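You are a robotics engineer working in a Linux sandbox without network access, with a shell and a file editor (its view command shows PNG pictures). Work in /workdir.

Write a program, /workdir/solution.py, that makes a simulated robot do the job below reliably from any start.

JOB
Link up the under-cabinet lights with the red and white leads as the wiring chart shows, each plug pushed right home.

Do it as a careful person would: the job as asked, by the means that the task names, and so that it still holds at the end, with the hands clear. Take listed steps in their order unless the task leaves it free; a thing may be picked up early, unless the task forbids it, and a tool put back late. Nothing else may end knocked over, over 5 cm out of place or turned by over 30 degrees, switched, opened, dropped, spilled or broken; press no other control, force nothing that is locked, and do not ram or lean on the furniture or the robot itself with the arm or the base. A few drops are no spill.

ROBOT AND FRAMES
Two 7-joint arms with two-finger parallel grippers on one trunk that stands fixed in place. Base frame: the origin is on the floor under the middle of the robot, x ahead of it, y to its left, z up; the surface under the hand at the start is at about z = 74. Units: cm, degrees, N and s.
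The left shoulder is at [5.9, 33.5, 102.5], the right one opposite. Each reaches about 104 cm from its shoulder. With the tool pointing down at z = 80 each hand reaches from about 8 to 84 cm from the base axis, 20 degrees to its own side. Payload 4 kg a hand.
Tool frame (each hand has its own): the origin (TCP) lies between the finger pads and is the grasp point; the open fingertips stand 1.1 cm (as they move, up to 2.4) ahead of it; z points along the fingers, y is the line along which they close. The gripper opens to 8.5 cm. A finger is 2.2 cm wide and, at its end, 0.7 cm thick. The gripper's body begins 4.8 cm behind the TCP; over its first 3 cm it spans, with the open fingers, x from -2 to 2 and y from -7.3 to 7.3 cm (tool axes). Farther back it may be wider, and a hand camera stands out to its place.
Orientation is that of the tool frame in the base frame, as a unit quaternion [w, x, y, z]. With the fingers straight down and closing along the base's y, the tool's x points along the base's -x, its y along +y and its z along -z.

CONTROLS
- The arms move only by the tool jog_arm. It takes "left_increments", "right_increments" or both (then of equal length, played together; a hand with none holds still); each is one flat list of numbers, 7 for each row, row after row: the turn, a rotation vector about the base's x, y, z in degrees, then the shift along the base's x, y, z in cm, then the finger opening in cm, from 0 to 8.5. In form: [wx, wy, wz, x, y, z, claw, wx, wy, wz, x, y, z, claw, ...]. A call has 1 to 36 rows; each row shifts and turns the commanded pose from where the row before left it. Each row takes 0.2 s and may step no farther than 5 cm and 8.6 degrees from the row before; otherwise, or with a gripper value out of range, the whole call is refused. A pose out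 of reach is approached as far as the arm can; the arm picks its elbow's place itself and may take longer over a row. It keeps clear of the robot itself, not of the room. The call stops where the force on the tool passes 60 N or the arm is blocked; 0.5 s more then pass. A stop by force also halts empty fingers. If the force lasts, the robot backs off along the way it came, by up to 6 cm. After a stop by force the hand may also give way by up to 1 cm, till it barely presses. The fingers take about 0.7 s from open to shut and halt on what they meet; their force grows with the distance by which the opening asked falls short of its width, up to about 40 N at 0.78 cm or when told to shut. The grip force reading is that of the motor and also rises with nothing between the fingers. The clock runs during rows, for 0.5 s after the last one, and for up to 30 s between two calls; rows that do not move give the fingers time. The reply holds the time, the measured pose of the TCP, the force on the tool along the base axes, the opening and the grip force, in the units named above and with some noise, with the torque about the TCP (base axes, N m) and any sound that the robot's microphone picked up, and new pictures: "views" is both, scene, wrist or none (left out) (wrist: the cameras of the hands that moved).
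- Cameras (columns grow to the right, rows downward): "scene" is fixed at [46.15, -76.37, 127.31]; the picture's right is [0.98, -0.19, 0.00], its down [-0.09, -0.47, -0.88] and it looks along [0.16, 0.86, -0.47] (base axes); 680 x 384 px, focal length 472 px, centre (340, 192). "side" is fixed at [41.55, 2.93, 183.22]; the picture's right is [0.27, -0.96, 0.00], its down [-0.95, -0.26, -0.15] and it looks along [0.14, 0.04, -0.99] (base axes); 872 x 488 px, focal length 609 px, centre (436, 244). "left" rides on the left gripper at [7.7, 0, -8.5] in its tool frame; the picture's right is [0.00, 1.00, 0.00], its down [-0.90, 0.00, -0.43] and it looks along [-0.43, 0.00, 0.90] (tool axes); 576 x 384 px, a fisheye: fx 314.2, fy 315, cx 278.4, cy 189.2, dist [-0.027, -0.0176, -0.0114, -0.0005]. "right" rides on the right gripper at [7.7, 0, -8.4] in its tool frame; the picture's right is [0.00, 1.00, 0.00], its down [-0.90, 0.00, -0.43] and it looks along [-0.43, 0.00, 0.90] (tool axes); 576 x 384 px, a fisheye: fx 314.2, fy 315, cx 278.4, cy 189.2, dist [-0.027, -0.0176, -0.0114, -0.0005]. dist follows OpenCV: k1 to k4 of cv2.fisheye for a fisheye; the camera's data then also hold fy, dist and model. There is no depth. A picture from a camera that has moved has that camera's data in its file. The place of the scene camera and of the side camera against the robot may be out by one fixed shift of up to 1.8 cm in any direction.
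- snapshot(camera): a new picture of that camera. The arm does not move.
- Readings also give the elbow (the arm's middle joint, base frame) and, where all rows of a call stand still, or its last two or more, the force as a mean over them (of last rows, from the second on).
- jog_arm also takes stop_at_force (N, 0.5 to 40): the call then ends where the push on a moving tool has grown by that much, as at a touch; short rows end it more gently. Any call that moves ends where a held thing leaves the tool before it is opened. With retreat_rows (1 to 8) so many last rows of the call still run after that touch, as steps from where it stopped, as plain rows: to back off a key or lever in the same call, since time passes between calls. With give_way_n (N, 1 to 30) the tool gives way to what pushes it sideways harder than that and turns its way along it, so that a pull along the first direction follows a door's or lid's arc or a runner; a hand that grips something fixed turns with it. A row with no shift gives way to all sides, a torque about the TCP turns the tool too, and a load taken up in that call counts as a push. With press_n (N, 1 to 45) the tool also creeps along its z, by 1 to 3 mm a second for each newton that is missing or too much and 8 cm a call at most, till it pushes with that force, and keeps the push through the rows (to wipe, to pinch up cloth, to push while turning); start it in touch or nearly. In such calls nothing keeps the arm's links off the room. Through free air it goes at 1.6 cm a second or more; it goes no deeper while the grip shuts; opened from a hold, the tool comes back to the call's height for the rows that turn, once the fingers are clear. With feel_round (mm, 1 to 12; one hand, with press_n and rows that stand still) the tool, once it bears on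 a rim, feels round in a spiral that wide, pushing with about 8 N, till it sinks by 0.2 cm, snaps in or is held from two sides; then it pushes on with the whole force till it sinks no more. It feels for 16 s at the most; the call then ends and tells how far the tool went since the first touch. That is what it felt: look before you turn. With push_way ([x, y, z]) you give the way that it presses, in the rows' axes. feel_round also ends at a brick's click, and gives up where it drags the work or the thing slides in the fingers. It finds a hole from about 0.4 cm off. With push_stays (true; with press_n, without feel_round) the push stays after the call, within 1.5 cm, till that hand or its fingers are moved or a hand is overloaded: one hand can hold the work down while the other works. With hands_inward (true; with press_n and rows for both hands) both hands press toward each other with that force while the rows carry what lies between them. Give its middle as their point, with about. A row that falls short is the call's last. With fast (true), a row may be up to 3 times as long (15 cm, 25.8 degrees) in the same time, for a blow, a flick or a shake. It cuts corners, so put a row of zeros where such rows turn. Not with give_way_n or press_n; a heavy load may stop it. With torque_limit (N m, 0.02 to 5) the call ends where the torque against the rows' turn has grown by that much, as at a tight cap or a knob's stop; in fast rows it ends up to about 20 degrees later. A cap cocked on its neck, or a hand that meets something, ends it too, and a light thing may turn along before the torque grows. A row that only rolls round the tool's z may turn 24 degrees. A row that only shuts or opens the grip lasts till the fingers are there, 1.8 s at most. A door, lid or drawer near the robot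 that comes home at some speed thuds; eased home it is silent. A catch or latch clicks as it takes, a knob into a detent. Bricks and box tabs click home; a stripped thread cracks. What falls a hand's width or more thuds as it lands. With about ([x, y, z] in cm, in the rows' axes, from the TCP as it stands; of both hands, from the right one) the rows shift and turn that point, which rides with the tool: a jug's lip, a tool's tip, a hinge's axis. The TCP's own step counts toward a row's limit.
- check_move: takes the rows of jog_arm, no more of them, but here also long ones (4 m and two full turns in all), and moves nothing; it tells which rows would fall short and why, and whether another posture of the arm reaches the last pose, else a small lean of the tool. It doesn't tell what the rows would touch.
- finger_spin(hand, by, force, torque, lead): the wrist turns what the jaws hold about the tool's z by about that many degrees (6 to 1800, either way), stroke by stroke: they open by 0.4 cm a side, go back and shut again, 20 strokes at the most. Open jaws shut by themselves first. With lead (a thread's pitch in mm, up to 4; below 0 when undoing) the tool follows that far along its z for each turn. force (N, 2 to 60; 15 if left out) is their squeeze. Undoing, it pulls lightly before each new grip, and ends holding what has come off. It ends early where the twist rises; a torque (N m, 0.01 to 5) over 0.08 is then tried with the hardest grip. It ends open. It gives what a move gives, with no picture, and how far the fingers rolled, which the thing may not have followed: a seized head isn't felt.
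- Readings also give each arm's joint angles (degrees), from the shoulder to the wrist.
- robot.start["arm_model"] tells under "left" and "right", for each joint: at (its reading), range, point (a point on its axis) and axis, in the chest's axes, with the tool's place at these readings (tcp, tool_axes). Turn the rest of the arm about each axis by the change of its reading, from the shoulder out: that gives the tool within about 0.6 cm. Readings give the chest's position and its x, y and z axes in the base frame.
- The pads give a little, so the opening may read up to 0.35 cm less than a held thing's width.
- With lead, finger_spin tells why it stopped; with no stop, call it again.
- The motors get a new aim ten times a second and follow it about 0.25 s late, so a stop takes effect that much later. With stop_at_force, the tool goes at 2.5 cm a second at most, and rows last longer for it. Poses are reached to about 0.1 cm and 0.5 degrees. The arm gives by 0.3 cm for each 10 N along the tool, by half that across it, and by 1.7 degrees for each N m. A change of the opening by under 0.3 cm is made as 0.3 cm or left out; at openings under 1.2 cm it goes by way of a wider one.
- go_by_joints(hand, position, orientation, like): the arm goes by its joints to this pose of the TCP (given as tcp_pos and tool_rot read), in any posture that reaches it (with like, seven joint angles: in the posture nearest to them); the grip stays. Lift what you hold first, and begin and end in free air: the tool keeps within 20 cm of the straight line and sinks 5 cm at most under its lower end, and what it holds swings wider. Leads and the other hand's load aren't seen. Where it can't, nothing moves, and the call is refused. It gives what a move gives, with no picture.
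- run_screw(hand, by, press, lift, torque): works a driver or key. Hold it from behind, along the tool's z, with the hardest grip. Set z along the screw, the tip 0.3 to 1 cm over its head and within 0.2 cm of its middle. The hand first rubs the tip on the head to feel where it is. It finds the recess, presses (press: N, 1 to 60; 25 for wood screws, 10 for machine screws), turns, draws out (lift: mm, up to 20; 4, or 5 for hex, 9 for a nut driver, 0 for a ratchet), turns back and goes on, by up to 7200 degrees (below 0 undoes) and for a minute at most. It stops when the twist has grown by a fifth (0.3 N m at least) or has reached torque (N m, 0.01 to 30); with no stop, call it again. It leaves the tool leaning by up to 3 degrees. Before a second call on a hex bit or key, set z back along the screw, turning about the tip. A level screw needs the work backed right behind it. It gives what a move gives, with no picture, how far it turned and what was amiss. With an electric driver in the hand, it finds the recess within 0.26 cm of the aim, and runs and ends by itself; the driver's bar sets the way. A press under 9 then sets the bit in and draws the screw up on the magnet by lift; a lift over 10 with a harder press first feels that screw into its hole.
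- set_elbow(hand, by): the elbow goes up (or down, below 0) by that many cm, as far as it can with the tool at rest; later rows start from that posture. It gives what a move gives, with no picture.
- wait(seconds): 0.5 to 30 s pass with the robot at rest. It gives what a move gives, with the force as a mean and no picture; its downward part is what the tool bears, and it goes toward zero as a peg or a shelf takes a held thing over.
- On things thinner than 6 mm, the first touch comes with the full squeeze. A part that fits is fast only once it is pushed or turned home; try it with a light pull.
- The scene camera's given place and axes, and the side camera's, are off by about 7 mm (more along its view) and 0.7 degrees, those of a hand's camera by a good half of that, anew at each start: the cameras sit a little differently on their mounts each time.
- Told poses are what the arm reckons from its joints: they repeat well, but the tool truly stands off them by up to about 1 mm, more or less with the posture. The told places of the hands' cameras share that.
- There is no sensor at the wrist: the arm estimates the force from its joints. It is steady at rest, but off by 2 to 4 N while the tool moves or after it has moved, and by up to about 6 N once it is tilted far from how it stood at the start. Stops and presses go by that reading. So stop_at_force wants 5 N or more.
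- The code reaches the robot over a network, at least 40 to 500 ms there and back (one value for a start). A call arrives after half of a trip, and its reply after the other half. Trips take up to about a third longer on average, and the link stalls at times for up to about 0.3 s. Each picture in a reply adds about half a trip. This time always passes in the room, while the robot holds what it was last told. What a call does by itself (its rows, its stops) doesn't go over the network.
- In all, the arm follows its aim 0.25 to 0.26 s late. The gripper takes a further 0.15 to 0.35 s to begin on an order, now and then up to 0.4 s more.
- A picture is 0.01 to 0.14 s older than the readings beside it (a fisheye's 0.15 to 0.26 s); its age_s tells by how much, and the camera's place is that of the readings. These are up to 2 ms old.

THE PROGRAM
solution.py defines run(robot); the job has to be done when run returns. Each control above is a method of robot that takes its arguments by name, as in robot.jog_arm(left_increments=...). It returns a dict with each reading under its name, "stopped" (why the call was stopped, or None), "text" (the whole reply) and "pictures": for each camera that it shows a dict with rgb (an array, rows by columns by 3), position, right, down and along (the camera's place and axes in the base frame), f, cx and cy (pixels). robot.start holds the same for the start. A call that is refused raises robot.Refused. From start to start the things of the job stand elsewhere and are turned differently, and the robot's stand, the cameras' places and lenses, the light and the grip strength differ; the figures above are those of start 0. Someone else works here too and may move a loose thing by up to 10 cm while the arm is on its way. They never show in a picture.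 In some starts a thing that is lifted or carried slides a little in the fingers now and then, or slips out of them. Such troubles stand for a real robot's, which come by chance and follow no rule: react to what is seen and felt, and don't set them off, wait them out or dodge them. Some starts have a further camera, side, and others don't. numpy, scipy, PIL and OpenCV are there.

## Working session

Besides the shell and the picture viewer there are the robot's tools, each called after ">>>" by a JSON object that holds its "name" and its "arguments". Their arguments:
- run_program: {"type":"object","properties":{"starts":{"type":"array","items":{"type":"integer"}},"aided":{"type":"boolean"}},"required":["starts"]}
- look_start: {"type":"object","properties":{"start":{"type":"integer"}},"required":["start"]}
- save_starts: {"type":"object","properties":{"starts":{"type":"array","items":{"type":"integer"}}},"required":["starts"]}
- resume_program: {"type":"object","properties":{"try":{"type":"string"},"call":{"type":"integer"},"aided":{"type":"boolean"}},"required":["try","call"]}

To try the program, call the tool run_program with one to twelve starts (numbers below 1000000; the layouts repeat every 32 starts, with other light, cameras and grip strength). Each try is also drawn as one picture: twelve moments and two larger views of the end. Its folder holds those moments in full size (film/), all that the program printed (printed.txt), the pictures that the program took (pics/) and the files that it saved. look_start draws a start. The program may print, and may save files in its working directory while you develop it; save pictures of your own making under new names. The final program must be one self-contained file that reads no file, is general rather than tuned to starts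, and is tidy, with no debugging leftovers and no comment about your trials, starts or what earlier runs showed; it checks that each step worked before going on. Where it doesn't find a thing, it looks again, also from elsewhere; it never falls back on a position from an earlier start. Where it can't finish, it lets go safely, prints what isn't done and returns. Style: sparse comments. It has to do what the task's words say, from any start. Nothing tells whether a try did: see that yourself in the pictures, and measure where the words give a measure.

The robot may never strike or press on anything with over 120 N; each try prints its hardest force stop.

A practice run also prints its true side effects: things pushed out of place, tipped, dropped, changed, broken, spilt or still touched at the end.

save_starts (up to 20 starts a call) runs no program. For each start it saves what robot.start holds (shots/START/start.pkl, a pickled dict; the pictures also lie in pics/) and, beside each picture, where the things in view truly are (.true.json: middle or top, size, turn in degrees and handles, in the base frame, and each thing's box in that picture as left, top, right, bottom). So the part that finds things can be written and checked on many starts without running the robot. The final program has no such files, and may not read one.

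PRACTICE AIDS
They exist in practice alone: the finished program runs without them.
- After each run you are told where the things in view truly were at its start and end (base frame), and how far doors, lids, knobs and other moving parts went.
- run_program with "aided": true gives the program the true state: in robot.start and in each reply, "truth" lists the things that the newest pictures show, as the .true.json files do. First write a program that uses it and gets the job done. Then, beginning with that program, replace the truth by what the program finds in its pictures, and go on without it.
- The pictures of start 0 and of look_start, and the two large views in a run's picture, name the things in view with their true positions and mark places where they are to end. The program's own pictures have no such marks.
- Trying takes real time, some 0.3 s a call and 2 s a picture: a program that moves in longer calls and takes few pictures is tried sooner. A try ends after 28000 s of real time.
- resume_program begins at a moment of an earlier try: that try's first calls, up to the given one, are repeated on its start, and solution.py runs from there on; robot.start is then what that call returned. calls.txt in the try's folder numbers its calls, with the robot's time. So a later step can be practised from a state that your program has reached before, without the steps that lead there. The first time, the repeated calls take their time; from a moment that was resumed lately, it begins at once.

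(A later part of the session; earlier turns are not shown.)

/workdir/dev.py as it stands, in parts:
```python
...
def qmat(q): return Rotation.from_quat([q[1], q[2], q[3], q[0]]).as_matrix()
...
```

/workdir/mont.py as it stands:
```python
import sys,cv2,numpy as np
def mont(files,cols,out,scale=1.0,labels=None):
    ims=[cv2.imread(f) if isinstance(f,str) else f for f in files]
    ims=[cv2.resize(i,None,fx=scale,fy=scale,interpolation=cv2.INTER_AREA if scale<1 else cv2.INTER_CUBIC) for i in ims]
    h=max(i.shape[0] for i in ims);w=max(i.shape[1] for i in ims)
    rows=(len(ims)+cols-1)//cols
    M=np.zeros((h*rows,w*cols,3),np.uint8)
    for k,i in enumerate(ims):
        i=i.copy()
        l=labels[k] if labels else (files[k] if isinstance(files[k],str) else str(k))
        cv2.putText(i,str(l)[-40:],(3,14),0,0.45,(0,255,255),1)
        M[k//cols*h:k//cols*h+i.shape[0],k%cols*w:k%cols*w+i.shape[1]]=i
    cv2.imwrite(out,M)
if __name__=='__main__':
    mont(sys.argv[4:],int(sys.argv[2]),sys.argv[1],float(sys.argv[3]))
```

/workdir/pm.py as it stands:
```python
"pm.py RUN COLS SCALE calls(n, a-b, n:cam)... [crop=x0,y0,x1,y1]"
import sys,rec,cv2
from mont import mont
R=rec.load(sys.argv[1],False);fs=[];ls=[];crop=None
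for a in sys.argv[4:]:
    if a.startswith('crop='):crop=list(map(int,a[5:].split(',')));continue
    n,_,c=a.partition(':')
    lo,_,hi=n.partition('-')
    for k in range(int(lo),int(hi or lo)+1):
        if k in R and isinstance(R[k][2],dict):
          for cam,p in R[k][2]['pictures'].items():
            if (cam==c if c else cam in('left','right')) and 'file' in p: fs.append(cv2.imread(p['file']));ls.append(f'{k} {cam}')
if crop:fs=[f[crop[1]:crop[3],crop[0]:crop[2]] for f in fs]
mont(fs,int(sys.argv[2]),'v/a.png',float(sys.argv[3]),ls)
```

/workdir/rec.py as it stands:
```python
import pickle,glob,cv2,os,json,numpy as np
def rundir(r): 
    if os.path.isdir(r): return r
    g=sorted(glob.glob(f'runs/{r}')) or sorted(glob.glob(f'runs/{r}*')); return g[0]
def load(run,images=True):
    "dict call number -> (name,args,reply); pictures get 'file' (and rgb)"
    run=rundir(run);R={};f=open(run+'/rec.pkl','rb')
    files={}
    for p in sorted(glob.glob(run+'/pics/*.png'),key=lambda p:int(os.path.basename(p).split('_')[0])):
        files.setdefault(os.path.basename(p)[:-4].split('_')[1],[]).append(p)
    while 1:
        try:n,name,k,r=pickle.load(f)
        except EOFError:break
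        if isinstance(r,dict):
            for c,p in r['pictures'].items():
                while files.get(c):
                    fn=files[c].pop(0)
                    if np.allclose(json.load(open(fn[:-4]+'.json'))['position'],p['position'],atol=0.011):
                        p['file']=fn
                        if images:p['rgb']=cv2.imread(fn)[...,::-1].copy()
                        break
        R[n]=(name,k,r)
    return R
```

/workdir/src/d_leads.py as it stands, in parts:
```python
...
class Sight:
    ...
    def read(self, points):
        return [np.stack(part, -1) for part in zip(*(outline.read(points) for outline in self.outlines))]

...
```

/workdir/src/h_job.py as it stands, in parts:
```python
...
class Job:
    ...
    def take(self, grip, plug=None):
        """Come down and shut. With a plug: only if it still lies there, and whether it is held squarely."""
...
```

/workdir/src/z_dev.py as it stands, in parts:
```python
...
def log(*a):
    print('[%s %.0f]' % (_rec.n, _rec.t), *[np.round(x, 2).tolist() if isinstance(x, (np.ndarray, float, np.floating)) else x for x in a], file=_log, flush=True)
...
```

```bash
cd /workdir && cp -r src old/src008 && for s in 0 3 7 10; do echo == $s; grep -E "CONNECT|DRAG|PUT|SEATED|touch|pushed|not there|pop|Trace" runs/008_start$s/log.txt | cut -c1-110 | awk '/touch/{printf " t(%s,%s)",$(NF-1),$NF;next}/pushed/{printf " p(%s,%s)",$(NF-1),$NF;next}/SEATED/{printf " OK";next}{printf "\n%s",$0}'; echo; done
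```

```text
== 0

[47 133] CONNECT sensor OUT [59.64, 31.67, 74.63] -28.05 0.0 best 0.0 t(0.0,0.51) p(30,0.01) OK
[102 273] CONNECT dimmer IN [57.88, 26.71, 74.63] -39.1 0.0 best 0.0 t(0.0,0.47) p(30,0.02) OK
[121 315] CONNECT sensor IN [67.05, 37.36, 74.63] 17.55 0.0 best 0.0 t(0.0,0.68) p(30,0.03) OK
[176 452] CONNECT driver OUT [65.72, 42.01, 74.63] 16.08 0.0 best 0.0 t(0.0,0.64) p(30,-0.03) OK
[195 491] CONNECT light A [63.34, 12.4, 74.63] -7.88 0.0 best 0.0 t(0.0,0.53) p(30,-0.07) OK
[230 576] CONNECT splitter 1 [62.65, 7.63, 74.63] -14.96 0.0 best 0.0 t(0.0,0.8) p(30,-0.0) OK
[250 621] CONNECT light B [66.47, -1.11, 74.52] -179.92 50.84 best None
[263 652] DRAG [66.65, -1.24, 74.63] [-2.4, 6.74, -0.0] 17.3
[277 689] CONNECT light B [63.55, 5.77, 74.63] -79.26 0.0 best 0.0 t(0.0,0.59) p(30,0.11) OK
[336 827] CONNECT splitter 2 [54.99, 3.21, 74.63] -77.2 0.0 best 0.22 t(0.0,1.15) t(0.3,1.17) t(-0.3,1.1)
[352 858] PUT [61.24, -3.5, 74.63]
[400 975] CONNECT splitter 2 [62.06, -3.99, 74.63] -37.55 0.0 best 0.0 t(0.0,0.62) p(30,0.04) OK
[420 1021] CONNECT dimmer OUT [57.08, 14.53, 74.63] -36.4 0.0 best 16.32
[458 1114] CONNECT dimmer OUT [57.09, 14.52, 74.63] -37.04 0.0 best 14.92
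[497 1216] CONNECT splitter 3 [65.52, -15.24, 74.63] -29.57 0.0 best 0.0 t(0.0,0.36) p(30,-0.05) OK
[525 1280] CONNECT light C [63.22, -19.47, 74.63] -30.6 0.0 best 0.0 t(0.0,0.93) t(0.3,0.94) t(-0.3,0.92)
[541 1310] PUT [61.23, -18.5, 74.63]
[585 1421] CONNECT light C [62.16, -19.29, 74.63] -43.22 0.0 best 0.0 t(0.0,0.57) p(30,0.01) OK
[605 1465] CONNECT dimmer OUT [57.06, 14.49, 74.63] -35.3 0.0 best 17.05
[618 1496] CONNECT dimmer OUT [56.76, 13.55, 74.67] -138.36 55.84 best None
[631 1528] CONNECT dimmer OUT [57.06, 14.0, 74.63] 147.41 57.19 best None
[665 1605] DRAG [56.97, 14.44, 74.63] [-3.22, 4.56, -0.0] 4.3
[678 1642] CONNECT dimmer OUT [54.85, 18.9, 74.63] -42.93 0.0 best 0.0 t(0.0,0.68) p(30,-0.03) OK
[705 1704] CONNECT splitter IN [56.55, 13.1, 74.63] -62.14 0.0 best 0.0 t(0.0,0.53) p(30,0.07) OK
[727 1753] CONNECT light D [66.05, -29.08, 74.63] -9.6 0.0 best 0.0 t(0.0,0.36) p(30,-0.08) OK
[754 1813] CONNECT splitter 4 [66.67, -24.31, 74.63] -9.49 0.0 best 0.03 t(0.0,0.38) p(30,-0.07) OK
== 3

[72 194] CONNECT dimmer IN [63.99, 23.04, 74.66] -17.26 0.0 best 0.0 t(0.0,0.53) p(30,0.07) OK
[101 261] CONNECT sensor OUT [65.97, 27.49, 74.66] 9.04 0.0 best 0.0 t(0.0,0.85) t(0.3,0.68) p(30,-0.07) OK
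[122 304] CONNECT sensor IN [62.72, 32.61, 74.66] -30.4 0.0 best 0.0 t(0.0,0.82) p(30,0.01) OK
[176 442] CONNECT driver OUT [66.14, 36.87, 74.66] 18.45 0.0 best 0.0 t(0.0,0.74) p(30,0.06) OK
[196 484] CONNECT splitter 2 [65.88, -9.25, 74.66] 12.39 0.0 best 0.34 t(0.0,0.94) t(0.3,0.61) p(30,0.14) OK
[229 558] CONNECT light B [65.08, -4.4, 74.66] 11.16 0.0 best 0.72 t(0.0,0.57) p(30,0.12) OK
[248 599] CONNECT light C [64.89, -18.22, 74.66] -10.84 0.0 best 0.0 t(0.0,0.3) p(30,0.05) OK
[282 678] CONNECT splitter 3 [67.79, -14.19, 74.66] 17.06 0.0 best 0.0 t(0.0,0.41) p(30,0.04) OK
[302 720] CONNECT dimmer OUT [64.87, 15.89, 74.66] -1.69 -0.0 best 0.0 t(0.0,0.44) p(30,-0.09) OK
[354 842] CONNECT splitter IN [64.55, 11.09, 74.66] -5.93 -0.0 best 0.0 t(0.0,0.66) p(30,-0.02) OK
[379 889] CONNECT light D [61.28, -34.03, 74.66] 26.35 0.0 best 0.0 t(0.0,0.55) p(30,-0.04) OK
[412 965] CONNECT splitter 4 [59.06, -29.67, 74.66] 31.7 0.0 best 0.0 t(0.0,0.44) p(30,-0.06) OK
[431 1004] CONNECT splitter 1 [68.36, -0.64, 74.66] 0.31 0.0 best 7.88
[441 1028] DRAG [68.33, -0.62, 74.66] [-11.72, 5.65, -0.0] 16.3
[485 1137] CONNECT light A [56.41, 7.93, 74.66] -32.48 0.0 best 0.01 t(0.0,0.34) p(30,-0.04) OK
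[512 1198] CONNECT splitter 1 [56.41, 1.91, 74.66] -73.72 0.0 best 0.0 t(0.0,0.31) p(30,-0.04) OK
== 7

[48 136] CONNECT splitter 1 [66.52, -7.03, 74.61] 18.05 0.0 best 0.0 t(0.0,0.82) p(30,0.02) OK
[79 207] CONNECT light A [65.69, -1.41, 74.61] 17.28 0.0 best 0.0 t(0.0,0.48) p(30,-0.04) OK
[98 247] CONNECT light B [61.71, -11.25, 74.61] -44.83 0.0 best 0.16 t(0.0,0.75) p(30,-0.11) OK
[129 318] CONNECT splitter 2 [61.37, -16.28, 74.61] -44.99 0.0 best 0.0 t(0.0,0.35) p(30,-0.17) OK
[149 365] CONNECT dimmer OUT [58.16, 9.11, 74.61] -9.08 0.0 best 0.0 t(0.0,0.5) p(30,-0.1) OK
[179 435] CONNECT splitter IN [58.34, 3.14, 74.61] -64.22 0.0 best 0.06 t(0.0,0.81) p(30,0.16) OK
[200 481] CONNECT sensor OUT [61.61, 21.17, 74.61] -16.3 0.0 best 0.0 t(0.0,0.62) p(30,-0.07) OK
[227 543] CONNECT dimmer IN [60.39, 16.46, 74.61] -16.85 0.0 best 0.0 t(0.0,0.56) p(30,0.01) OK
[246 583] CONNECT sensor IN [60.17, 29.6, 74.61] -12.05 0.0 best 0.0 t(0.0,0.63) p(30,0.03) OK
[273 644] CONNECT driver OUT [61.94, 34.56, 74.61] 43.91 0.0 best 0.0 t(0.0,0.52) p(30,-0.0) OK
[293 687] CONNECT light C [57.38, -26.32, 74.61] 30.93 0.0 best 0.0 t(0.0,0.63) p(30,0.13) OK
[321 750] CONNECT splitter 3 [55.67, -18.69, 74.61] 48.6 0.0 best 0.0 t(0.0,0.61) p(30,0.07) OK
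[340 792] CONNECT splitter 4 [58.08, -35.98, 74.61] -72.67 0.0 best 11.08
[374 866] DRAG [58.08, -35.99, 74.84] [-5.91, 4.37, -0.0] 8.3
[387 905] CONNECT splitter 4 [49.41, -33.86, 74.61] -78.23 0.0 best 0.0 t(0.0,0.38) p(30,-0.09) OK
[414 966] CONNECT light D [55.72, -34.26, 74.61] -109.47 0.0 best 0.0 t(0.0,0.42) p(30,-0.1) OK
== 10

[47 137] CONNECT light B [63.74, 2.86, 74.61] 10.8 0.0 best 0.0 t(0.0,0.64) p(30,0.12) OK
[80 218] CONNECT splitter 2 [64.72, -1.81, 74.61] 8.62 0.0 best 0.0 t(0.0,0.27) p(30,-0.24) OK
[100 264] CONNECT driver OUT [67.65, 30.46, 74.61] -2.42 -0.0 best 0.0 t(0.0,0.47) p(30,-0.1) OK
[154 404] CONNECT sensor IN [67.38, 25.69, 74.61] -1.85 -0.0 best 0.0 t(0.0,0.27) p(30,-0.04) OK
[173 445] CONNECT splitter 1 [67.91, 8.63, 74.61] 24.29 0.0 best 0.0 t(0.0,0.71) p(30,0.09) OK
[207 533] CONNECT light A [65.79, 12.86, 74.61] 37.1 0.0 best 0.0 t(0.0,0.93) t(0.3,0.46) p(30,0.08) OK
[228 578] CONNECT dimmer IN [58.05, 25.6, 74.61] 4.51 0.0 best 3.23
[263 661] DRAG [58.03, 25.63, 74.61] [-6.02, 0.41, -0.0] 4.3
[276 702] CONNECT dimmer IN [52.92, 25.38, 74.61] -3.61 -0.0 best 0.0 t(0.0,0.95) t(0.3,0.54) p(30,0.03) OK
[331 837] CONNECT sensor OUT [58.75, 30.92, 74.61] 60.24 0.0 best 0.0 t(0.0,0.2) p(30,-0.06) OK
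[351 884] CONNECT light C [59.32, -18.6, 74.61] 27.85 0.0 best 0.0 t(0.0,0.28) p(30,-0.09) OK
[378 947] CONNECT splitter 3 [57.36, -14.28, 74.61] 38.94 0.0 best 0.0 t(0.0,0.55) p(30,-0.03) OK
[398 993] CONNECT dimmer OUT [57.82, 13.98, 74.61] 1.75 0.0 best 0.0 t(0.0,0.5) p(30,-0.06) OK
[425 1058] CONNECT splitter IN [59.28, 7.76, 74.61] -58.8 0.0 best 0.0 t(0.0,0.68) p(30,0.01) OK
[449 1107] CONNECT light D [52.28, -29.69, 74.61] 14.32 0.0 best 0.0 t(0.0,0.41) p(30,0.06) OK
[476 1170] CONNECT splitter 4 [51.78, -23.4, 74.61] 92.52 0.0 best 0.01
[482 1182] PUT [61.04, -20.45, 74.61]
[500 1230] CONNECT splitter 4 [61.54, -19.97, 74.61] 33.37 0.0 best 0.0 t(0.0,0.38) p(30,0.04) OK
```

View /workdir/runs/008_start7/film.png

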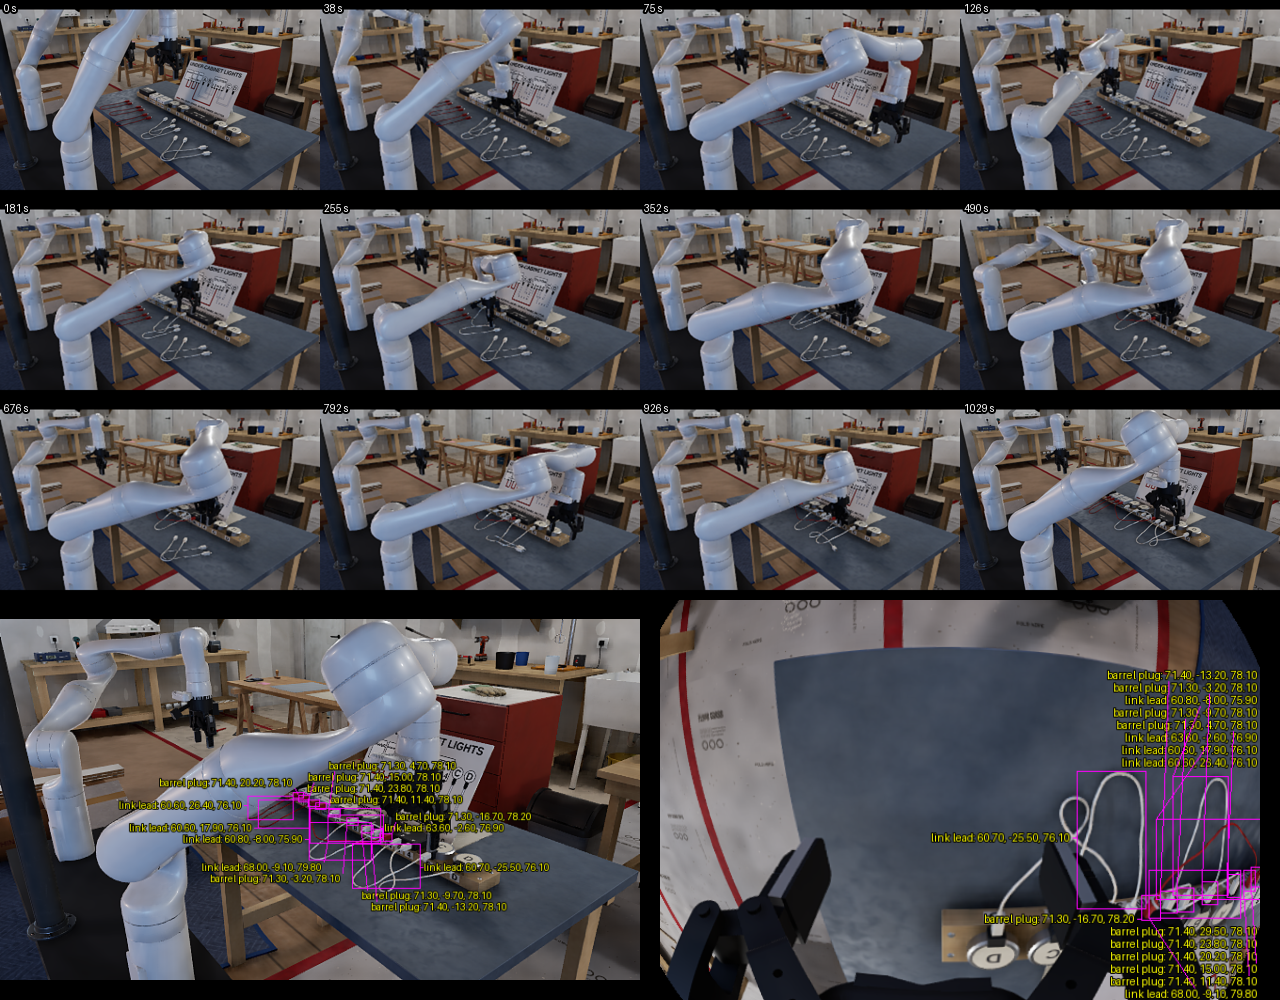

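```bash
cd /workdir && cat > endview.py <<'E'
"endview.py RUN starts.. : last hand pictures of each start"
import sys,rec,cv2
from mont import mont
fs=[];ls=[]
for st in sys.argv[2:]:
    R=rec.load(f'{sys.argv[1]}_start{st}',False)
    P=[(n,p) for n in R if isinstance(R[n][2],dict) for c,p in R[n][2]['pictures'].items() if c in('left','right') and 'file' in p][-11:]
    P.sort(key=lambda t:t[1]['position'][1])
    for n,p in (P[2],P[5],P[8]): fs.append(cv2.imread(p['file'])[:300]);ls.append(f'{st}:{n}')
mont(fs,3,'v/a.png',1.0,ls)
E
python endview.py 008 0 3 7 10
```

```text
(no output)
```

View /workdir/v/a.png

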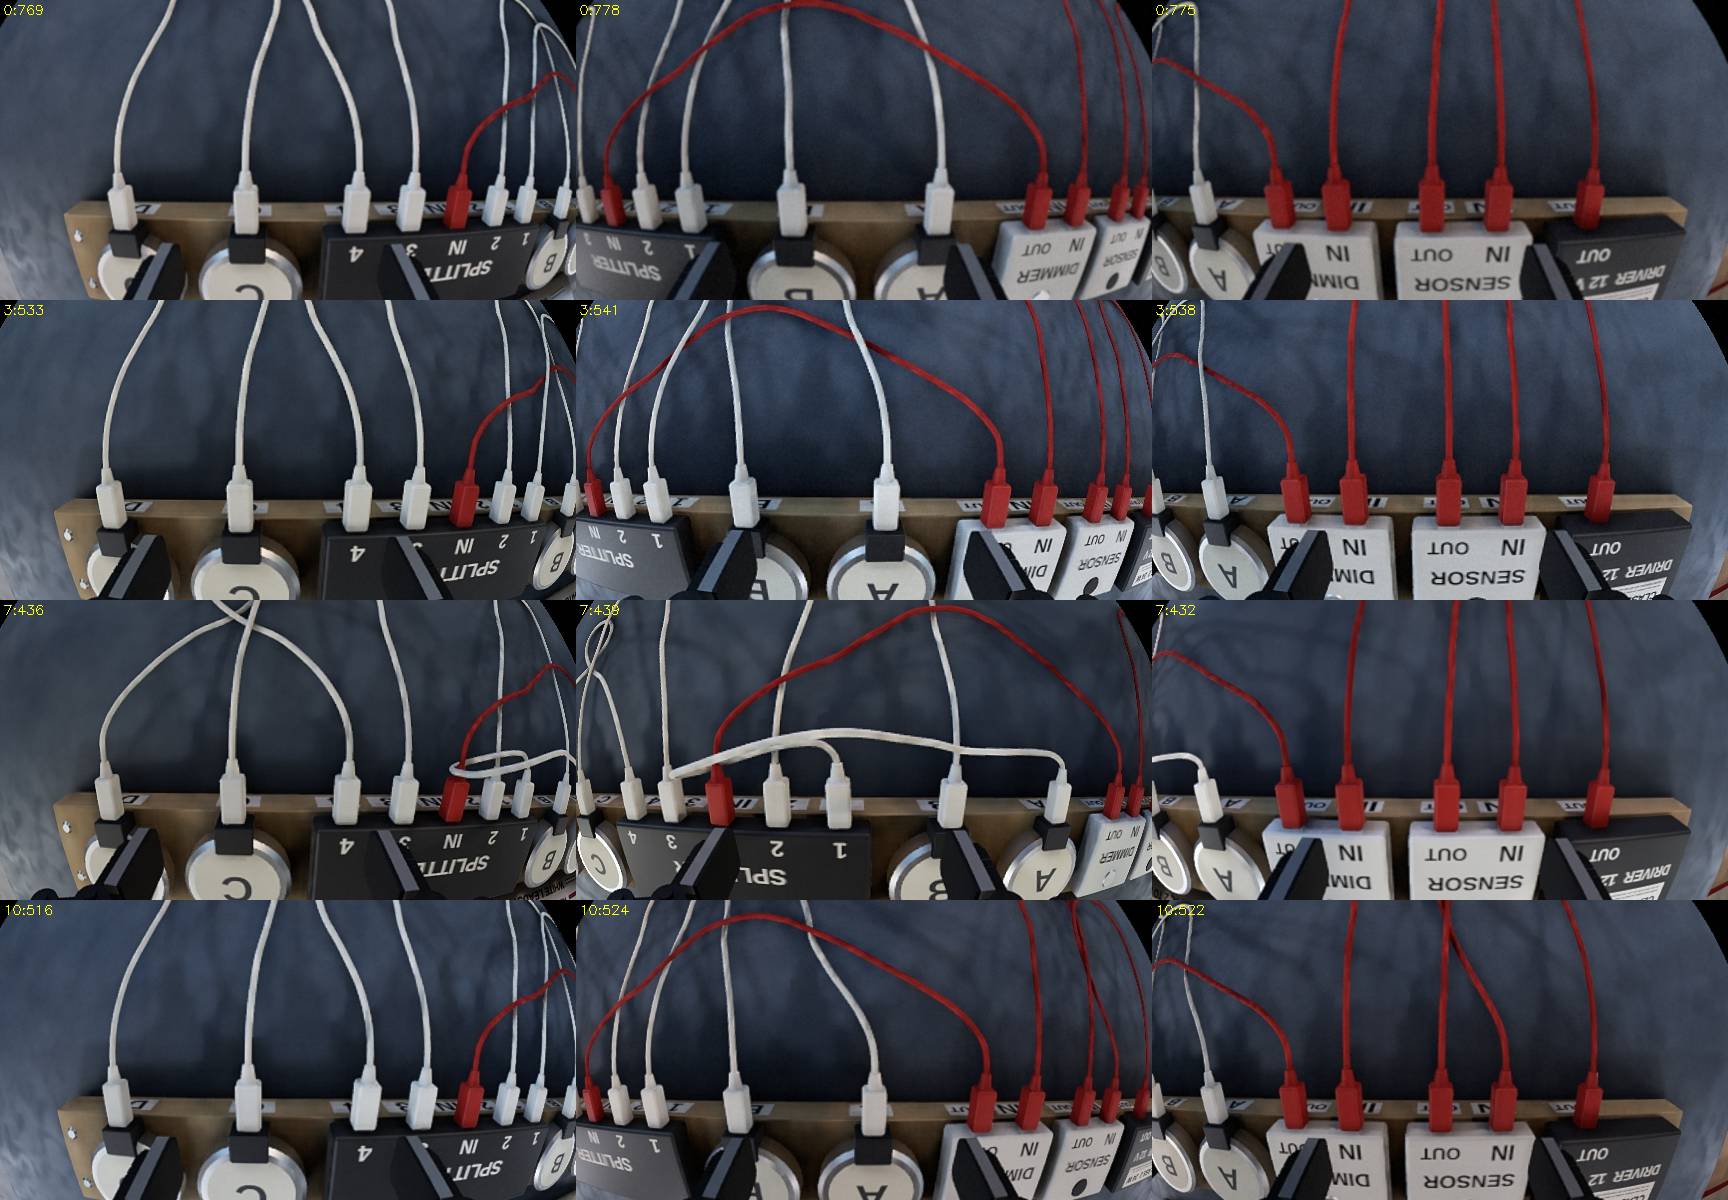

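```bash
cd /workdir && cat >> dev.py <<'E'
def sights(run):
    f=open(rec.rundir(run)+'/sights.pkl','rb');out={}
    while 1:
        try:s=pickle.load(f)
        except EOFError:return out
        out[s[0]]=s
_cache={}
def replay(run,n,G):
    "Sight that ended at or before call n, with the plugs known before it"
    if run not in _cache:_cache.clear();_cache[run]=(rec.load(run,False),sights(run))
    R,SS=_cache[run];k=max(c for c in SS if c<=n);_,vs,bb,mounts,plugs=SS[k];b=G['Batten'](*bb);O=[]
    for place,h in vs:
        for c in range(k,0,-1):
            r=R[c][2];p=r['pictures'].get(h) if isinstance(r,dict) else None
            if p and np.allclose(p['position'],place):break
        p=dict(p,rgb=cv2.imread(p['file'])[...,::-1].copy())
        O.append(G['Outline'](G['View'](p,h,mounts[h]),b,np.array(r[h+'_tcp_pos']),qmat(r[h+'_tool_rot']),r[h+'_gripper_width']));O[-1].call=c
    P=[G['Plug'](c,x,a,s) for c,x,a,s in plugs]
    return G['Sight'](O,b),b,[p for p in P if not p.socket],[p for p in P if p.socket]
E
grep -E "found|pairs" runs/008_start0/log.txt | cut -c1-700 | head -24
```

```text
[42 104] found [('r', 65.67, 41.92, 0.65, 18.53, 0.0), ('r', 67.07, 37.34, 0.65, 17.76, 0.0), ('r', 59.63, 31.64, 0.65, -27.05, 0.0), ('r', 57.56, 26.97, 0.65, -25.99, 0.01), ('r', 58.21, 17.49, 0.65, -29.04, 0.01), ('r', 56.01, 13.24, 0.65, -27.67, 0.01), ('w', 63.34, 12.35, 0.65, -6.96, 0.02), ('w', 62.56, 7.63, 0.65, -7.25, 0.02), ('w', 66.62, -1.27, 0.65, -26.29, 0.02), ('w', 64.33, -5.56, 0.65, -29.95, 0.06), ('w', 65.49, -15.29, 0.65, -26.76, 0.01), ('w', 63.16, -19.53, 0.65, -31.19, 0.06), ('w', 66.72, -24.36, 0.65, -7.67, 0.01), ('w', 66.07, -29.11, 0.65, -8.81, 0.01)] gone 0 loose 14
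[42 104] pairs [(59.6, 31.6, 4, 84), (67.1, 37.3, 2, 84), (65.7, 41.9, 1, 84), (56.0, 13.2, 5, 99), (57.6, 27.0, 0, 84), (58.2, 17.5, 3, 99)]
[42 104] pairs [(66.7, -24.4, 2, 99), (65.5, -15.3, 6, 99), (66.1, -29.1, 0, 99), (63.3, 12.4, 4, 99), (62.6, 7.6, 3, 99), (66.6, -1.3, 7, 99), (63.2, -19.5, 1, 99), (64.3, -5.6, 5, 99)]
[47 133] found [('r', 59.64, 31.67, 0.65, -28.05, 0.0), ('r', 57.56, 27.0, 0.65, -24.88, 0.0)] gone 1 loose 13
[72 190] found [('r', 65.65, 41.93, 0.65, 16.62, 0.01), ('r', 67.06, 37.35, 0.65, 16.72, 0.0), ('r', 57.86, 26.7, 0.65, -40.74, 0.01), ('r', 58.2, 17.5, 0.65, -29.96, 0.0), ('r', 41.47, 16.12, 1.2, 94.22, 0.16), ('r', 55.99, 13.25, 0.65, -28.7, 0.01), ('w', 63.32, 12.37, 0.65, -11.32, 0.01)] gone 0 loose 13
[97 249] found [('r', 65.7, 41.94, 0.65, 18.5, 0.01), ('r', 67.03, 37.33, 0.65, 19.16, 0.0), ('r', 57.87, 26.7, 0.65, -41.05, 0.01), ('r', 58.2, 17.49, 0.65, -29.19, 0.02), ('r', 56.03, 13.23, 0.65, -27.44, 0.01), ('w', 63.36, 12.35, 0.65, -10.32, 0.01), ('w', 62.61, 7.61, 0.65, -8.57, 0.02), ('w', 66.66, -1.33, 0.65, -27.08, 0.07), ('w', 64.34, -5.53, 0.65, -26.19, 0.04), ('w', 65.46, -15.33, 0.65, -27.11, 0.09), ('w', 63.17, -19.52, 0.65, -26.95, 0.01), ('w', 66.69, -24.33, 0.65, -8.47, 0.0), ('w', 66.06, -29.13, 0.65, -9.51, 0.06)] gone 3 loose 13
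[97 249] pairs [(67.0, 37.3, 1, 94), (65.7, 41.9, 0, 94), (56.0, 13.2, 4, 99), (57.9, 26.7, 5, 94), (58.2, 17.5, 2, 99), (71.5, 30.1, 3, 94)]
[97 249] pairs [(64.3, -5.5, 6, 99), (66.7, -24.3, 3, 99), (65.5, -15.3, 7, 99), (66.1, -29.1, 1, 99), (63.4, 12.3, 5, 99), (62.6, 7.6, 4, 99), (66.7, -1.3, 0, 99), (63.2, -19.5, 2, 99)]
[102 273] found [('r', 57.88, 26.71, 0.65, -39.1, 0.0)] gone 0 loose 13
[121 315] found [('r', 65.65, 41.94, 0.65, 18.42, 0.0), ('r', 67.05, 37.36, 0.65, 17.55, 0.0)] gone 0 loose 12
[146 369] found [('r', 65.67, 41.94, 0.65, 19.38, 0.01), ('r', 58.22, 17.48, 0.65, -28.29, 0.0), ('r', 55.98, 13.26, 0.65, -29.29, 0.02), ('w', 63.36, 12.38, 0.65, -10.41, 0.01)] gone 1 loose 10
[171 429] found [('r', 65.7, 41.96, 0.65, 17.95, 0.04), ('r', 58.2, 17.49, 0.65, -28.88, 0.02), ('r', 56.02, 13.21, 0.65, -27.5, 0.01), ('w', 63.35, 12.37, 0.65, -10.56, 0.01), ('w', 62.55, 7.61, 0.65, -10.99, 0.01), ('w', 66.59, -1.31, 0.65, -26.41, 0.01), ('w', 64.33, -5.57, 0.65, -29.7, 0.08), ('w', 65.42, -15.31, 0.65, -27.76, 0.01), ('w', 63.16, -19.52, 0.65, -29.87, 0.02), ('w', 66.63, -24.38, 0.65, -6.36, 0.02), ('w', 66.04, -29.13, 0.65, -9.34, 0.02)] gone 1 loose 11
[171 429] pairs [(65.7, 42.0, 3, 99), (56.0, 13.2, 2, 99), (58.2, 17.5, 1, 99), (71.5, 33.7, 0, 99)]
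[171 429] pairs [(66.0, -29.1, 2, 99), (64.3, -5.6, 6, 99), (66.6, -24.4, 0, 99), (65.4, -15.3, 7, 99), (63.3, 12.4, 5, 99), (62.6, 7.6, 4, 99), (66.6, -1.3, 1, 99), (63.2, -19.5, 3, 99)]
[176 452] found [('r', 65.72, 42.01, 0.65, 16.08, 0.0)] gone 0 loose 11
[195 491] found [('r', 58.25, 17.54, 0.65, -29.25, 0.0), ('w', 63.34, 12.4, 0.65, -7.88, 0.0), ('w', 62.58, 7.66, 0.65, -11.1, 0.0)] gone 0 loose 10
[224 555] found [('r', 58.21, 17.52, 0.65, -28.3, 0.02), ('r', 55.99, 13.22, 0.65, -28.62, 0.02), ('w', 62.62, 7.6, 0.65, -12.63, 0.01), ('w', 66.58, -1.27, 0.65, -25.27, 0.01), ('w', 64.37, -5.54, 0.65, -26.59, 0.04), ('w', 65.49, -15.3, 0.65, -26.02, 0.02), ('w', 63.16, -19.54, 0.65, -28.5, 0.04), ('w', 66.68, -24.35, 0.65, -8.87, 0.02), ('w', 66.09, -29.12, 0.65, -7.94, 0.03)] gone 0 loose 9
[224 555] pairs [(66.1, -29.1, 2, 99), (64.4, -5.5, 5, 99), (66.7, -24.4, 0, 99), (65.5, -15.3, 6, 99), (62.6, 7.6, 7, 99), (66.6, -1.3, 1, 99), (63.2, -19.5, 3, 99), (71.4, 14.7, 4, 99)]
[230 576] found [('w', 62.65, 7.63, 0.65, -14.96, 0.0)] gone 0 loose 9
[250 621] found [('w', 66.47, -1.11, 0.54, -179.92, 0.01), ('w', 64.35, -5.48, 0.65, -30.45, 0.01)] gone 0 loose 8
[261 646] found [('w', 66.65, -1.24, 0.65, -28.54, 0.01), ('w', 64.36, -5.47, 0.65, -29.02, 0.01), ('w', 65.52, -15.28, 0.65, -28.82, 0.0), ('w', 63.22, -19.48, 0.65, -30.1, 0.0), ('w', 66.7, -24.34, 0.65, -9.72, 0.01), ('w', 66.07, -29.11, 0.65, -7.65, 0.01)] gone 0 loose 8
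[261 646] pairs [(66.1, -29.1, 2, 99), (64.4, -5.5, 4, 99), (66.7, -24.3, 0, 99), (65.5, -15.3, 5, 99), (66.6, -1.2, 1, 99), (63.2, -19.5, 3, 99)]
[277 689] found [('w', 63.55, 5.77, 0.65, -79.26, 0.0)] gone 2 loose 7
[307 751] found [('w', 54.96, 3.22, 0.65, -77.85, 0.0), ('w', 65.5, -15.29, 0.65, -30.39, 0.02), ('w', 63.19, -19.51, 0.65, -27.4, 0.01), ('w', 66.73, -24.34, 0.65, -6.77, 0.02), ('w', 66.03, -29.12, 0.65, -10.84, 0.04)] gone 1 loose 6
```

```bash
cd /workdir && cat > ins.py <<'E'
import re,sys,ast
for st in sys.argv[2:]:
    L=open(f'runs/{sys.argv[1]}_start{st}/log.txt').read().split('\n');print('==',st)
    for i,l in enumerate(L):
        if 'TAKE' in l: take=re.search(r'TAKE (\w).*\[(.*)\] open (\S+).*lean (\S+)',l)
        if ' touch ' in l or ' pushed ' in l:
            m=re.search(r'off (\[.*?\]) F (\[.*?\]) w (\S+)',L[i-1]);off=ast.literal_eval(m[1])
            if 'touch' in l: print('\n'+l.split(']')[0][1:].split()[0],take[1],'yaw',take[2].split(',')[3],'lean',take[4],l.split('touch')[1],end=' | ')
            else: print('P',l.split()[-1],end=' ')
            print(off[1:3],off[3:5],m[2],end=' | ')
    print()
E
python ins.py 008 0 3 10 | cut -c1-200; grep -A22 "CONNECT splitter 2 .54.99" runs/008_start0/log.txt | cut -c1-330
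```

```text
== 0

57 l yaw  -28.05 lean 7  sensor OUT 0.0 0.51 | [0.03, 0.05] [0.27, 0.34] [-0.8, 2.2, 1.3] | P 0.01 [0.04, 0.07] [-0.06, -0.58] [-4.7, 0.8, 2.2] | 
112 l yaw  -39.1 lean 7  dimmer IN 0.0 0.47 | [0.07, 0.05] [-0.1, -0.23] [0.5, 2.2, -0.5] | P 0.02 [0.05, 0.09] [-0.07, -0.69] [-4.4, 1.4, 3.4] | 
131 l yaw  17.55 lean 7  sensor IN 0.0 0.68 | [0.04, -0.07] [-0.07, -0.35] [-0.9, 0.4, -2.1] | P 0.03 [0.06, -0.06] [-0.08, -0.35] [-4.4, 1.4, -1.6] | 
186 l yaw  16.08 lean 7  driver OUT 0.0 0.64 | [0.04, 0.06] [0.27, 0.22] [1.7, -0.8, 0.5] | P -0.03 [0.07, 0.12] [0.02, -0.93] [-5.3, 2.0, 2.6] | 
205 l yaw  -7.88 lean 7  light A 0.0 0.53 | [0.04, 0.07] [0.15, -0.23] [0.7, 1.0, 0.2] | P -0.07 [0.06, 0.09] [-0.18, -0.35] [-3.3, 1.5, 3.5] | 
240 l yaw  -14.96 lean 7  splitter 1 0.0 0.8 | [0.07, 0.02] [0.02, 0.34] [-1.0, 1.1, 0.1] | P -0.0 [0.04, 0.07] [-0.17, -0.69] [-5.5, 1.2, 3.7] | 
290 l yaw  -55.26 lean 7  light B 0.0 0.59 | [0.06, 0.05] [-0.18, -0.23] [-0.7, 0.5, 1.1] | P 0.11 [0.05, 0.06] [-0.06, -0.35] [-6.4, 3.1, 0.7] | 
346 l yaw  -53.2 lean 24  splitter 2 0.0 1.15 | [-0.14, 0.02] [0.19, -0.1] [0.2, 1.9, 0.1] | 
348 l yaw  -53.2 lean 24  splitter 2 0.3 1.17 | [0.01, -0.07] [-0.28, 0.01] [1.3, 1.2, -1.2] | 
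350 l yaw  -53.2 lean 24  splitter 2 -0.3 1.1 | [0.02, 0.04] [0.23, -0.1] [0.8, -0.6, 0.6] | 
410 r yaw  -37.55 lean 7  splitter 2 0.0 0.62 | [0.03, 0.08] [0.02, -0.12] [0.0, -0.4, 0.8] | P 0.04 [0.03, 0.1] [0.26, -0.69] [-5.4, -2.5, 3.4] | 
507 r yaw  -29.57 lean 7  splitter 3 0.0 0.36 | [0.04, 0.06] [0.03, -0.0] [-3.4, -1.9, 0.5] | P -0.05 [0.04, 0.09] [0.25, -0.81] [-5.7, -2.3, 3.0] | 
535 r yaw  -30.6 lean 7  light C 0.0 0.93 | [0.03, 0.08] [-0.21, 0.22] [-2.7, -1.3, 2.9] | 
537 r yaw  -30.6 lean 7  light C 0.3 0.94 | [0.0, -0.19] [0.39, 0.11] [-2.1, 0.2, -0.9] | 
539 r yaw  -30.6 lean 7  light C -0.3 0.92 | [0.04, 0.01] [-0.22, -0.35] [-1.6, -0.5, 1.1] | 
595 r yaw  -43.22 lean 7  light C 0.0 0.57 | [0.05, 0.07] [0.03, 0.22] [-3.8, -1.2, 2.4] | P 0.01 [0.03, 0.07] [0.37, -0.58] [-7.2, -1.5, 4.5] | 
688 l yaw  -42.93 lean 7  dimmer OUT 0.0 0.68 | [0.04, 0.08] [0.05, -0.12] [-0.4, 1.1, 1.2] | P -0.03 [0.04, 0.1] [0.06, -0.81] [-4.1, 1.6, 0.9] | 
717 l yaw  -62.14 lean 15  splitter IN 0.0 0.53 | [0.06, -0.01] [0.24, -0.41] [0.4, 1.1, 0.2] | P 0.07 [0.05, 0.01] [0.09, -0.75] [-4.2, 0.3, 1.2] | 
737 r yaw  -9.6 lean 7  light D 0.0 0.36 | [0.02, 0.09] [0.27, -0.46] [-1.5, -0.8, 1.9] | P -0.08 [0.02, 0.07] [0.39, -0.69] [-5.2, -2.1, 3.1] | 
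764 r yaw  -9.49 lean 7  splitter 4 0.0 0.38 | [0.02, 0.04] [0.26, -0.35] [-2.8, -0.3, 0.9] | P -0.07 [0.04, 0.02] [0.15, -0.58] [-4.4, -2.8, 1.8] | 
== 3

82 l yaw  -17.26 lean 7  dimmer IN 0.0 0.53 | [0.02, 0.1] [0.05, -0.23] [0.3, -1.8, -1.0] | P 0.07 [0.05, 0.08] [-0.07, -0.58] [-3.2, -1.8, 0.9] | 
111 l yaw  9.04 lean 7  sensor OUT 0.0 0.85 | [0.03, 0.04] [0.05, -0.12] [2.4, -1.6, 0.6] | 
113 l yaw  9.04 lean 7  sensor OUT 0.3 0.68 | [0.03, -0.19] [0.05, -0.58] [1.8, -1.7, -4.2] | P -0.07 [0.03, -0.15] [0.05, -1.38] [-1.2, -1.5, -1.5] | 
132 l yaw  -30.4 lean 7  sensor IN 0.0 0.82 | [0.04, 0.13] [0.04, -0.0] [0.7, -0.6, 1.7] | P 0.01 [0.01, 0.12] [-0.05, -0.58] [-4.9, -0.6, 2.8] | 
186 l yaw  18.45 lean 7  driver OUT 0.0 0.74 | [0.04, 0.09] [0.03, -0.35] [-1.3, -1.1, -0.9] | P 0.06 [0.05, 0.1] [-0.52, -0.46] [-3.9, -1.0, 0.1] | 
206 r yaw  -11.61 lean 7  splitter 2 0.0 0.94 | [0.04, 0.08] [-0.29, -0.12] [-0.2, 0.5, 1.9] | 
208 r yaw  -11.61 lean 7  splitter 2 0.3 0.61 | [0.03, -0.14] [0.15, -0.12] [-0.7, -0.8, -1.2] | P 0.14 [0.01, -0.14] [0.18, -0.46] [-4.3, -0.1, -1.3] | 
239 r yaw  35.16 lean 7  light B 0.0 0.57 | [0.03, -0.0] [-0.3, -0.0] [-0.6, -0.2, -1.8] | P 0.12 [0.03, 0.04] [0.14, -0.58] [-5.4, -1.2, 1.3] | 
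258 r yaw  -10.84 lean 7  light C 0.0 0.3 | [0.02, 0.02] [0.39, -0.58] [2.1, 1.0, -1.1] | P 0.05 [0.01, -0.0] [0.26, -0.46] [-4.7, 0.4, 0.4] | 
292 r yaw  17.06 lean 7  splitter 3 0.0 0.41 | [-0.01, 0.11] [0.17, -0.0] [-0.3, 0.1, 0.5] | P 0.04 [0.04, 0.08] [0.26, -0.58] [-3.8, 0.1, 2.7] | 
312 l yaw  -1.69 lean 7  dimmer OUT 0.0 0.44 | [0.02, 0.05] [0.05, -0.35] [-1.2, -1.3, -2.6] | P -0.09 [0.05, 0.04] [-0.06, -0.81] [-3.2, -1.4, -0.9] | 
369 l yaw  -5.93 lean 24  splitter IN 0.0 0.66 | [0.04, -0.05] [-0.02, -0.46] [-0.3, -0.9, -3.2] | P -0.02 [0.0, -0.04] [0.21, -0.46] [-5.1, 2.4, -1.4] | 
389 r yaw  26.35 lean 7  light D 0.0 0.55 | [0.02, 0.06] [-0.05, -0.23] [0.9, 0.1, -1.3] | P -0.04 [0.01, 0.08] [0.27, -1.73] [-0.7, -0.1, 1.4] | 
422 r yaw  31.7 lean 7  splitter 4 0.0 0.44 | [0.01, -0.0] [-0.07, -0.46] [-0.6, 0.6, -0.8] | P -0.06 [0.0, -0.02] [0.27, -0.58] [-4.2, -0.8, 0.3] | 
495 l yaw  -32.48 lean 7  light A 0.0 0.34 | [0.02, 0.1] [-0.05, -0.35] [0.6, -0.6, -2.0] | P -0.04 [0.04, 0.09] [-0.05, -0.58] [-4.3, 1.3, 1.8] | 
525 l yaw  -61.72 lean 7  splitter 1 0.0 0.31 | [0.04, -0.01] [-0.18, -0.23] [1.1, -0.6, -1.5] | P -0.04 [0.01, 0.01] [-0.13, -1.39] [-0.9, 1.4, 1.4] | 
== 10

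57 l yaw  10.8 lean 7  light B 0.0 0.64 | [-0.03, 0.09] [-0.27, -0.35] [-0.7, 2.6, -1.8] | P 0.12 [-0.03, 0.06] [-0.37, -0.58] [-5.8, 2.3, 0.9] | 
90 r yaw  8.62 lean 7  splitter 2 0.0 0.27 | [0.04, 0.03] [-0.17, -0.35] [-2.8, -1.2, -1.3] | P -0.24 [0.04, 0.04] [0.32, -0.58] [-6.1, -1.5, 1.2] | 
110 l yaw  -2.42 lean 7  driver OUT 0.0 0.47 | [-0.04, 0.06] [-0.04, -0.23] [-2.0, 0.7, -1.2] | P -0.1 [-0.04, 0.06] [-0.27, -0.58] [-4.7, 2.2, 2.2] | 
164 l yaw  -1.85 lean 7  sensor IN 0.0 0.27 | [-0.03, -0.04] [0.2, -0.23] [0.2, 0.7, -3.0] | P -0.04 [-0.01, -0.08] [-0.15, -0.81] [-3.9, 0.2, -2.6] | 
183 l yaw  24.29 lean 7  splitter 1 0.0 0.71 | [-0.01, -0.05] [-0.27, -0.0] [-3.3, 2.2, -2.2] | P 0.09 [-0.07, -0.0] [-0.24, -2.53] [-4.2, 1.7, -0.3] | 
217 l yaw  37.1 lean 7  light A 0.0 0.93 | [-0.03, 0.07] [-0.03, 0.34] [-1.2, 1.0, 0.6] | 
219 l yaw  37.1 lean 7  light A 0.3 0.46 | [-0.04, -0.1] [-0.04, -0.69] [-1.9, 2.1, -2.2] | P 0.08 [-0.04, -0.1] [-0.14, -1.5] [-3.4, 1.0, -1.8] | 
286 l yaw  -3.61 lean 7  dimmer IN 0.0 0.95 | [-0.04, 0.06] [0.08, -0.23] [-1.9, 1.4, -1.8] | 
288 l yaw  -3.61 lean 7  dimmer IN 0.3 0.54 | [-0.03, -0.1] [-0.27, -0.46] [-2.2, 0.0, -2.3] | P 0.03 [-0.05, -0.09] [-0.02, -1.38] [-4.3, 1.7, 0.4] | 
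341 l yaw  60.24 lean 7  sensor OUT 0.0 0.2 | [-0.05, 0.05] [-0.04, -0.46] [0.8, 0.1, -2.1] | P -0.06 [-0.04, 0.02] [-0.25, -0.46] [-6.3, 0.4, 1.6] | 
361 r yaw  27.85 lean 7  light C 0.0 0.28 | [0.02, 0.05] [0.2, -0.23] [1.0, -1.1, -1.0] | P -0.09 [0.05, 0.03] [0.06, -0.93] [-3.3, -2.4, 1.3] | 
388 r yaw  38.94 lean 7  splitter 3 0.0 0.55 | [0.02, 0.04] [0.08, 0.11] [1.7, -1.0, -2.3] | P -0.03 [0.04, 0.03] [0.43, -0.46] [-3.8, -1.5, 0.6] | 
408 l yaw  1.75 lean 7  dimmer OUT 0.0 0.5 | [-0.04, 0.05] [-0.02, -0.12] [-2.2, 1.1, -1.9] | P -0.06 [-0.03, 0.07] [-0.15, -0.58] [-5.8, 2.3, 1.4] | 
439 l yaw  -58.8 lean 24  splitter IN 0.0 0.68 | [-0.05, -0.0] [0.12, -0.1] [-0.8, 1.9, -2.2] | P 0.01 [-0.08, 0.01] [0.03, -0.46] [-4.1, 2.3, -1.1] | 
459 r yaw  14.32 lean 7  light D 0.0 0.41 | [0.07, 0.08] [-0.03, -0.23] [2.8, -2.2, -2.3] | P 0.06 [0.08, 0.05] [0.19, -0.69] [-1.5, -1.9, -0.4] | 
510 r yaw  33.37 lean 7  splitter 4 0.0 0.38 | [0.07, 0.1] [0.08, -0.0] [-0.3, -0.1, 0.0] | P 0.04 [0.06, 0.11] [0.43, -0.35] [-3.8, -0.7, 2.4] | 
[336 827] CONNECT splitter 2 [54.99, 3.21, 74.63] -77.2 0.0 best 0.22
[337 827] TAKE left [54.33, 4.3, 77.06, -53.2, 24.0, 0.0] open 3.7 cost 0.37 lean 24 flip 0
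[338 831] left go [52.62, 6.58, 83.45, -53.2, 24.0, 0.0] off [-0.01, 0.02, 0.04, -0.18, 0.01, -0.21] F [0.2, 0.5, 0.2] w 3.76  
[339 832] left go [52.99, 6.09, 82.08, -53.2, 24.0, 0.0] off [0.05, 0.0, -0.01, -0.18, 0.01, -0.21] F [0.6, 0.4, 1.6] w 3.76  
[340 836] left go [54.33, 4.3, 77.06, -53.2, 24.0, 0.0] off [-0.02, 0.04, -0.04, -0.18, 0.01, -0.21] F [-0.4, -0.2, 1.1] w 3.76 {'stop_at_force': 10} 
[341 838] left go [54.33, 4.3, 77.06, -53.2, 24.0, 0.0] off [0.02, 0.03, 0.05, -0.27, 0.1, -0.14] F [0.5, -0.8, 4.0] w 1.36  
[342 840] left go [54.33, 4.3, 84.37, -53.2, 24.0, 0.0] off [0.03, 0.06, -0.09, -0.18, 0.01, -0.21] F [-0.8, 0.7, 0.1] w 1.36  
[343 843] left go [68.38, -3.25, 84.37, -0.03, 24.0, 0.0] off [0.04, 0.0, 0.03, -0.19, 0.01, 0.05] F [1.6, 0.3, 1.3] w 1.36  
[344 846] left go [68.38, -3.25, 80.51, -0.03, 24.0, 0.0] off [-0.01, 0.03, 0.06, -0.19, 0.01, 0.05] F [2.1, 1.1, -0.1] w 1.36 {'stop_at_force': 12} 
[345 847] left go [68.78, -3.25, 80.51, -0.03, 24.0, 0.0] off [-0.02, -0.04, 0.0, 0.28, 0.01, 0.06] F [-0.3, -0.3, 0.0] w 1.36  
[346 849] left go [70.68, -3.25, 80.51, -0.03, 24.0, 0.0] off [-1.65, -0.14, 0.02, 0.19, -0.1, 0.2] F [0.2, 1.9, 0.1] w 1.36 {'stop_at_force': 9} ["stopped in row 7 (left hand): the force on the tool changed by as much as was asked; the commanded pose now lies on the row's line, as far along as the tool got"]
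[346 849] touch splitter 2 0.0 1.15
[347 851] left go [68.78, -3.25, 80.81, -0.03, 24.0, 0.0] off [0.01, 0.12, 0.0, -0.19, 0.01, 0.05] F [0.2, 0.7, 1.8] w 1.36  
[348 852] left go [70.68, -3.25, 80.81, -0.03, 24.0, 0.0] off [-1.67, 0.01, -0.07, -0.28, 0.01, 0.18] F [1.3, 1.2, -1.2] w 1.36 {'stop_at_force': 9} ["stopped in row 5 (left hand): the force on the tool changed by as much as was asked; the commanded pose now lies on the row's line, as far along as the tool got"]
[348 852] touch splitter 2 0.3 1.17
[349 854] left go [68.78, -3.25, 80.21, -0.03, 24.0, 0.0] off [0.07, 0.04, 0.0, 0.21, -0.21, -0.27] F [2.4, 1.5, -0.9] w 1.36  
[350 856] left go [70.68, -3.25, 80.21, -0.03, 24.0, 0.0] off [-1.6, 0.02, 0.04, 0.23, -0.1, -0.16] F [0.8, -0.6, 0.6] w 1.36 {'stop_at_force': 9} ["stopped in row 6 (left hand): the force on the tool changed by as much as was asked; the commanded pose now lies on the row's line, as far along as the tool got"]
[350 856] touch splitter 2 -0.3 1.1
[351 858] left go [67.58, -3.23, 80.25, 0.2, 23.9, -0.16] off [-0.02, 0.02, 0.07, -0.0, 0.34, -0.0] F [0.6, 1.6, -0.4] w 1.36  
[352 858] PUT [61.24, -3.5, 74.63]
[353 860] left go [59.98, -3.5, 79.56, -0.03, 24.0, 0.0] off [-0.04, 0.02, -0.06, -0.11, 0.24, -0.09] F [-0.9, -0.1, 1.3] w 1.36  
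[354 862] left go [59.98, -3.5, 77.06, -0.03, 24.0, 0.0] off [0.0, 0.01, -0.03, -0.11, 0.24, -0.09] F [-1.8, -1.0, 1.4] w 1.32 {'stop_at_force': 6} 
[355 864] left go [59.98, -3.5, 77.06, -0.03, 24.0, 0.0] off [-0.01, 0.01, -0.03, -0.11, 0.24, -0.09] F [-1.8, -1.1, 1.1] w 3.0  
```

```bash
cd /workdir && python pm.py 008_start0 6 2.0 53 55 338 342 344 406 527 531 533 591 593 715 crop=210,120,360,340
```

```text
(no output)
```

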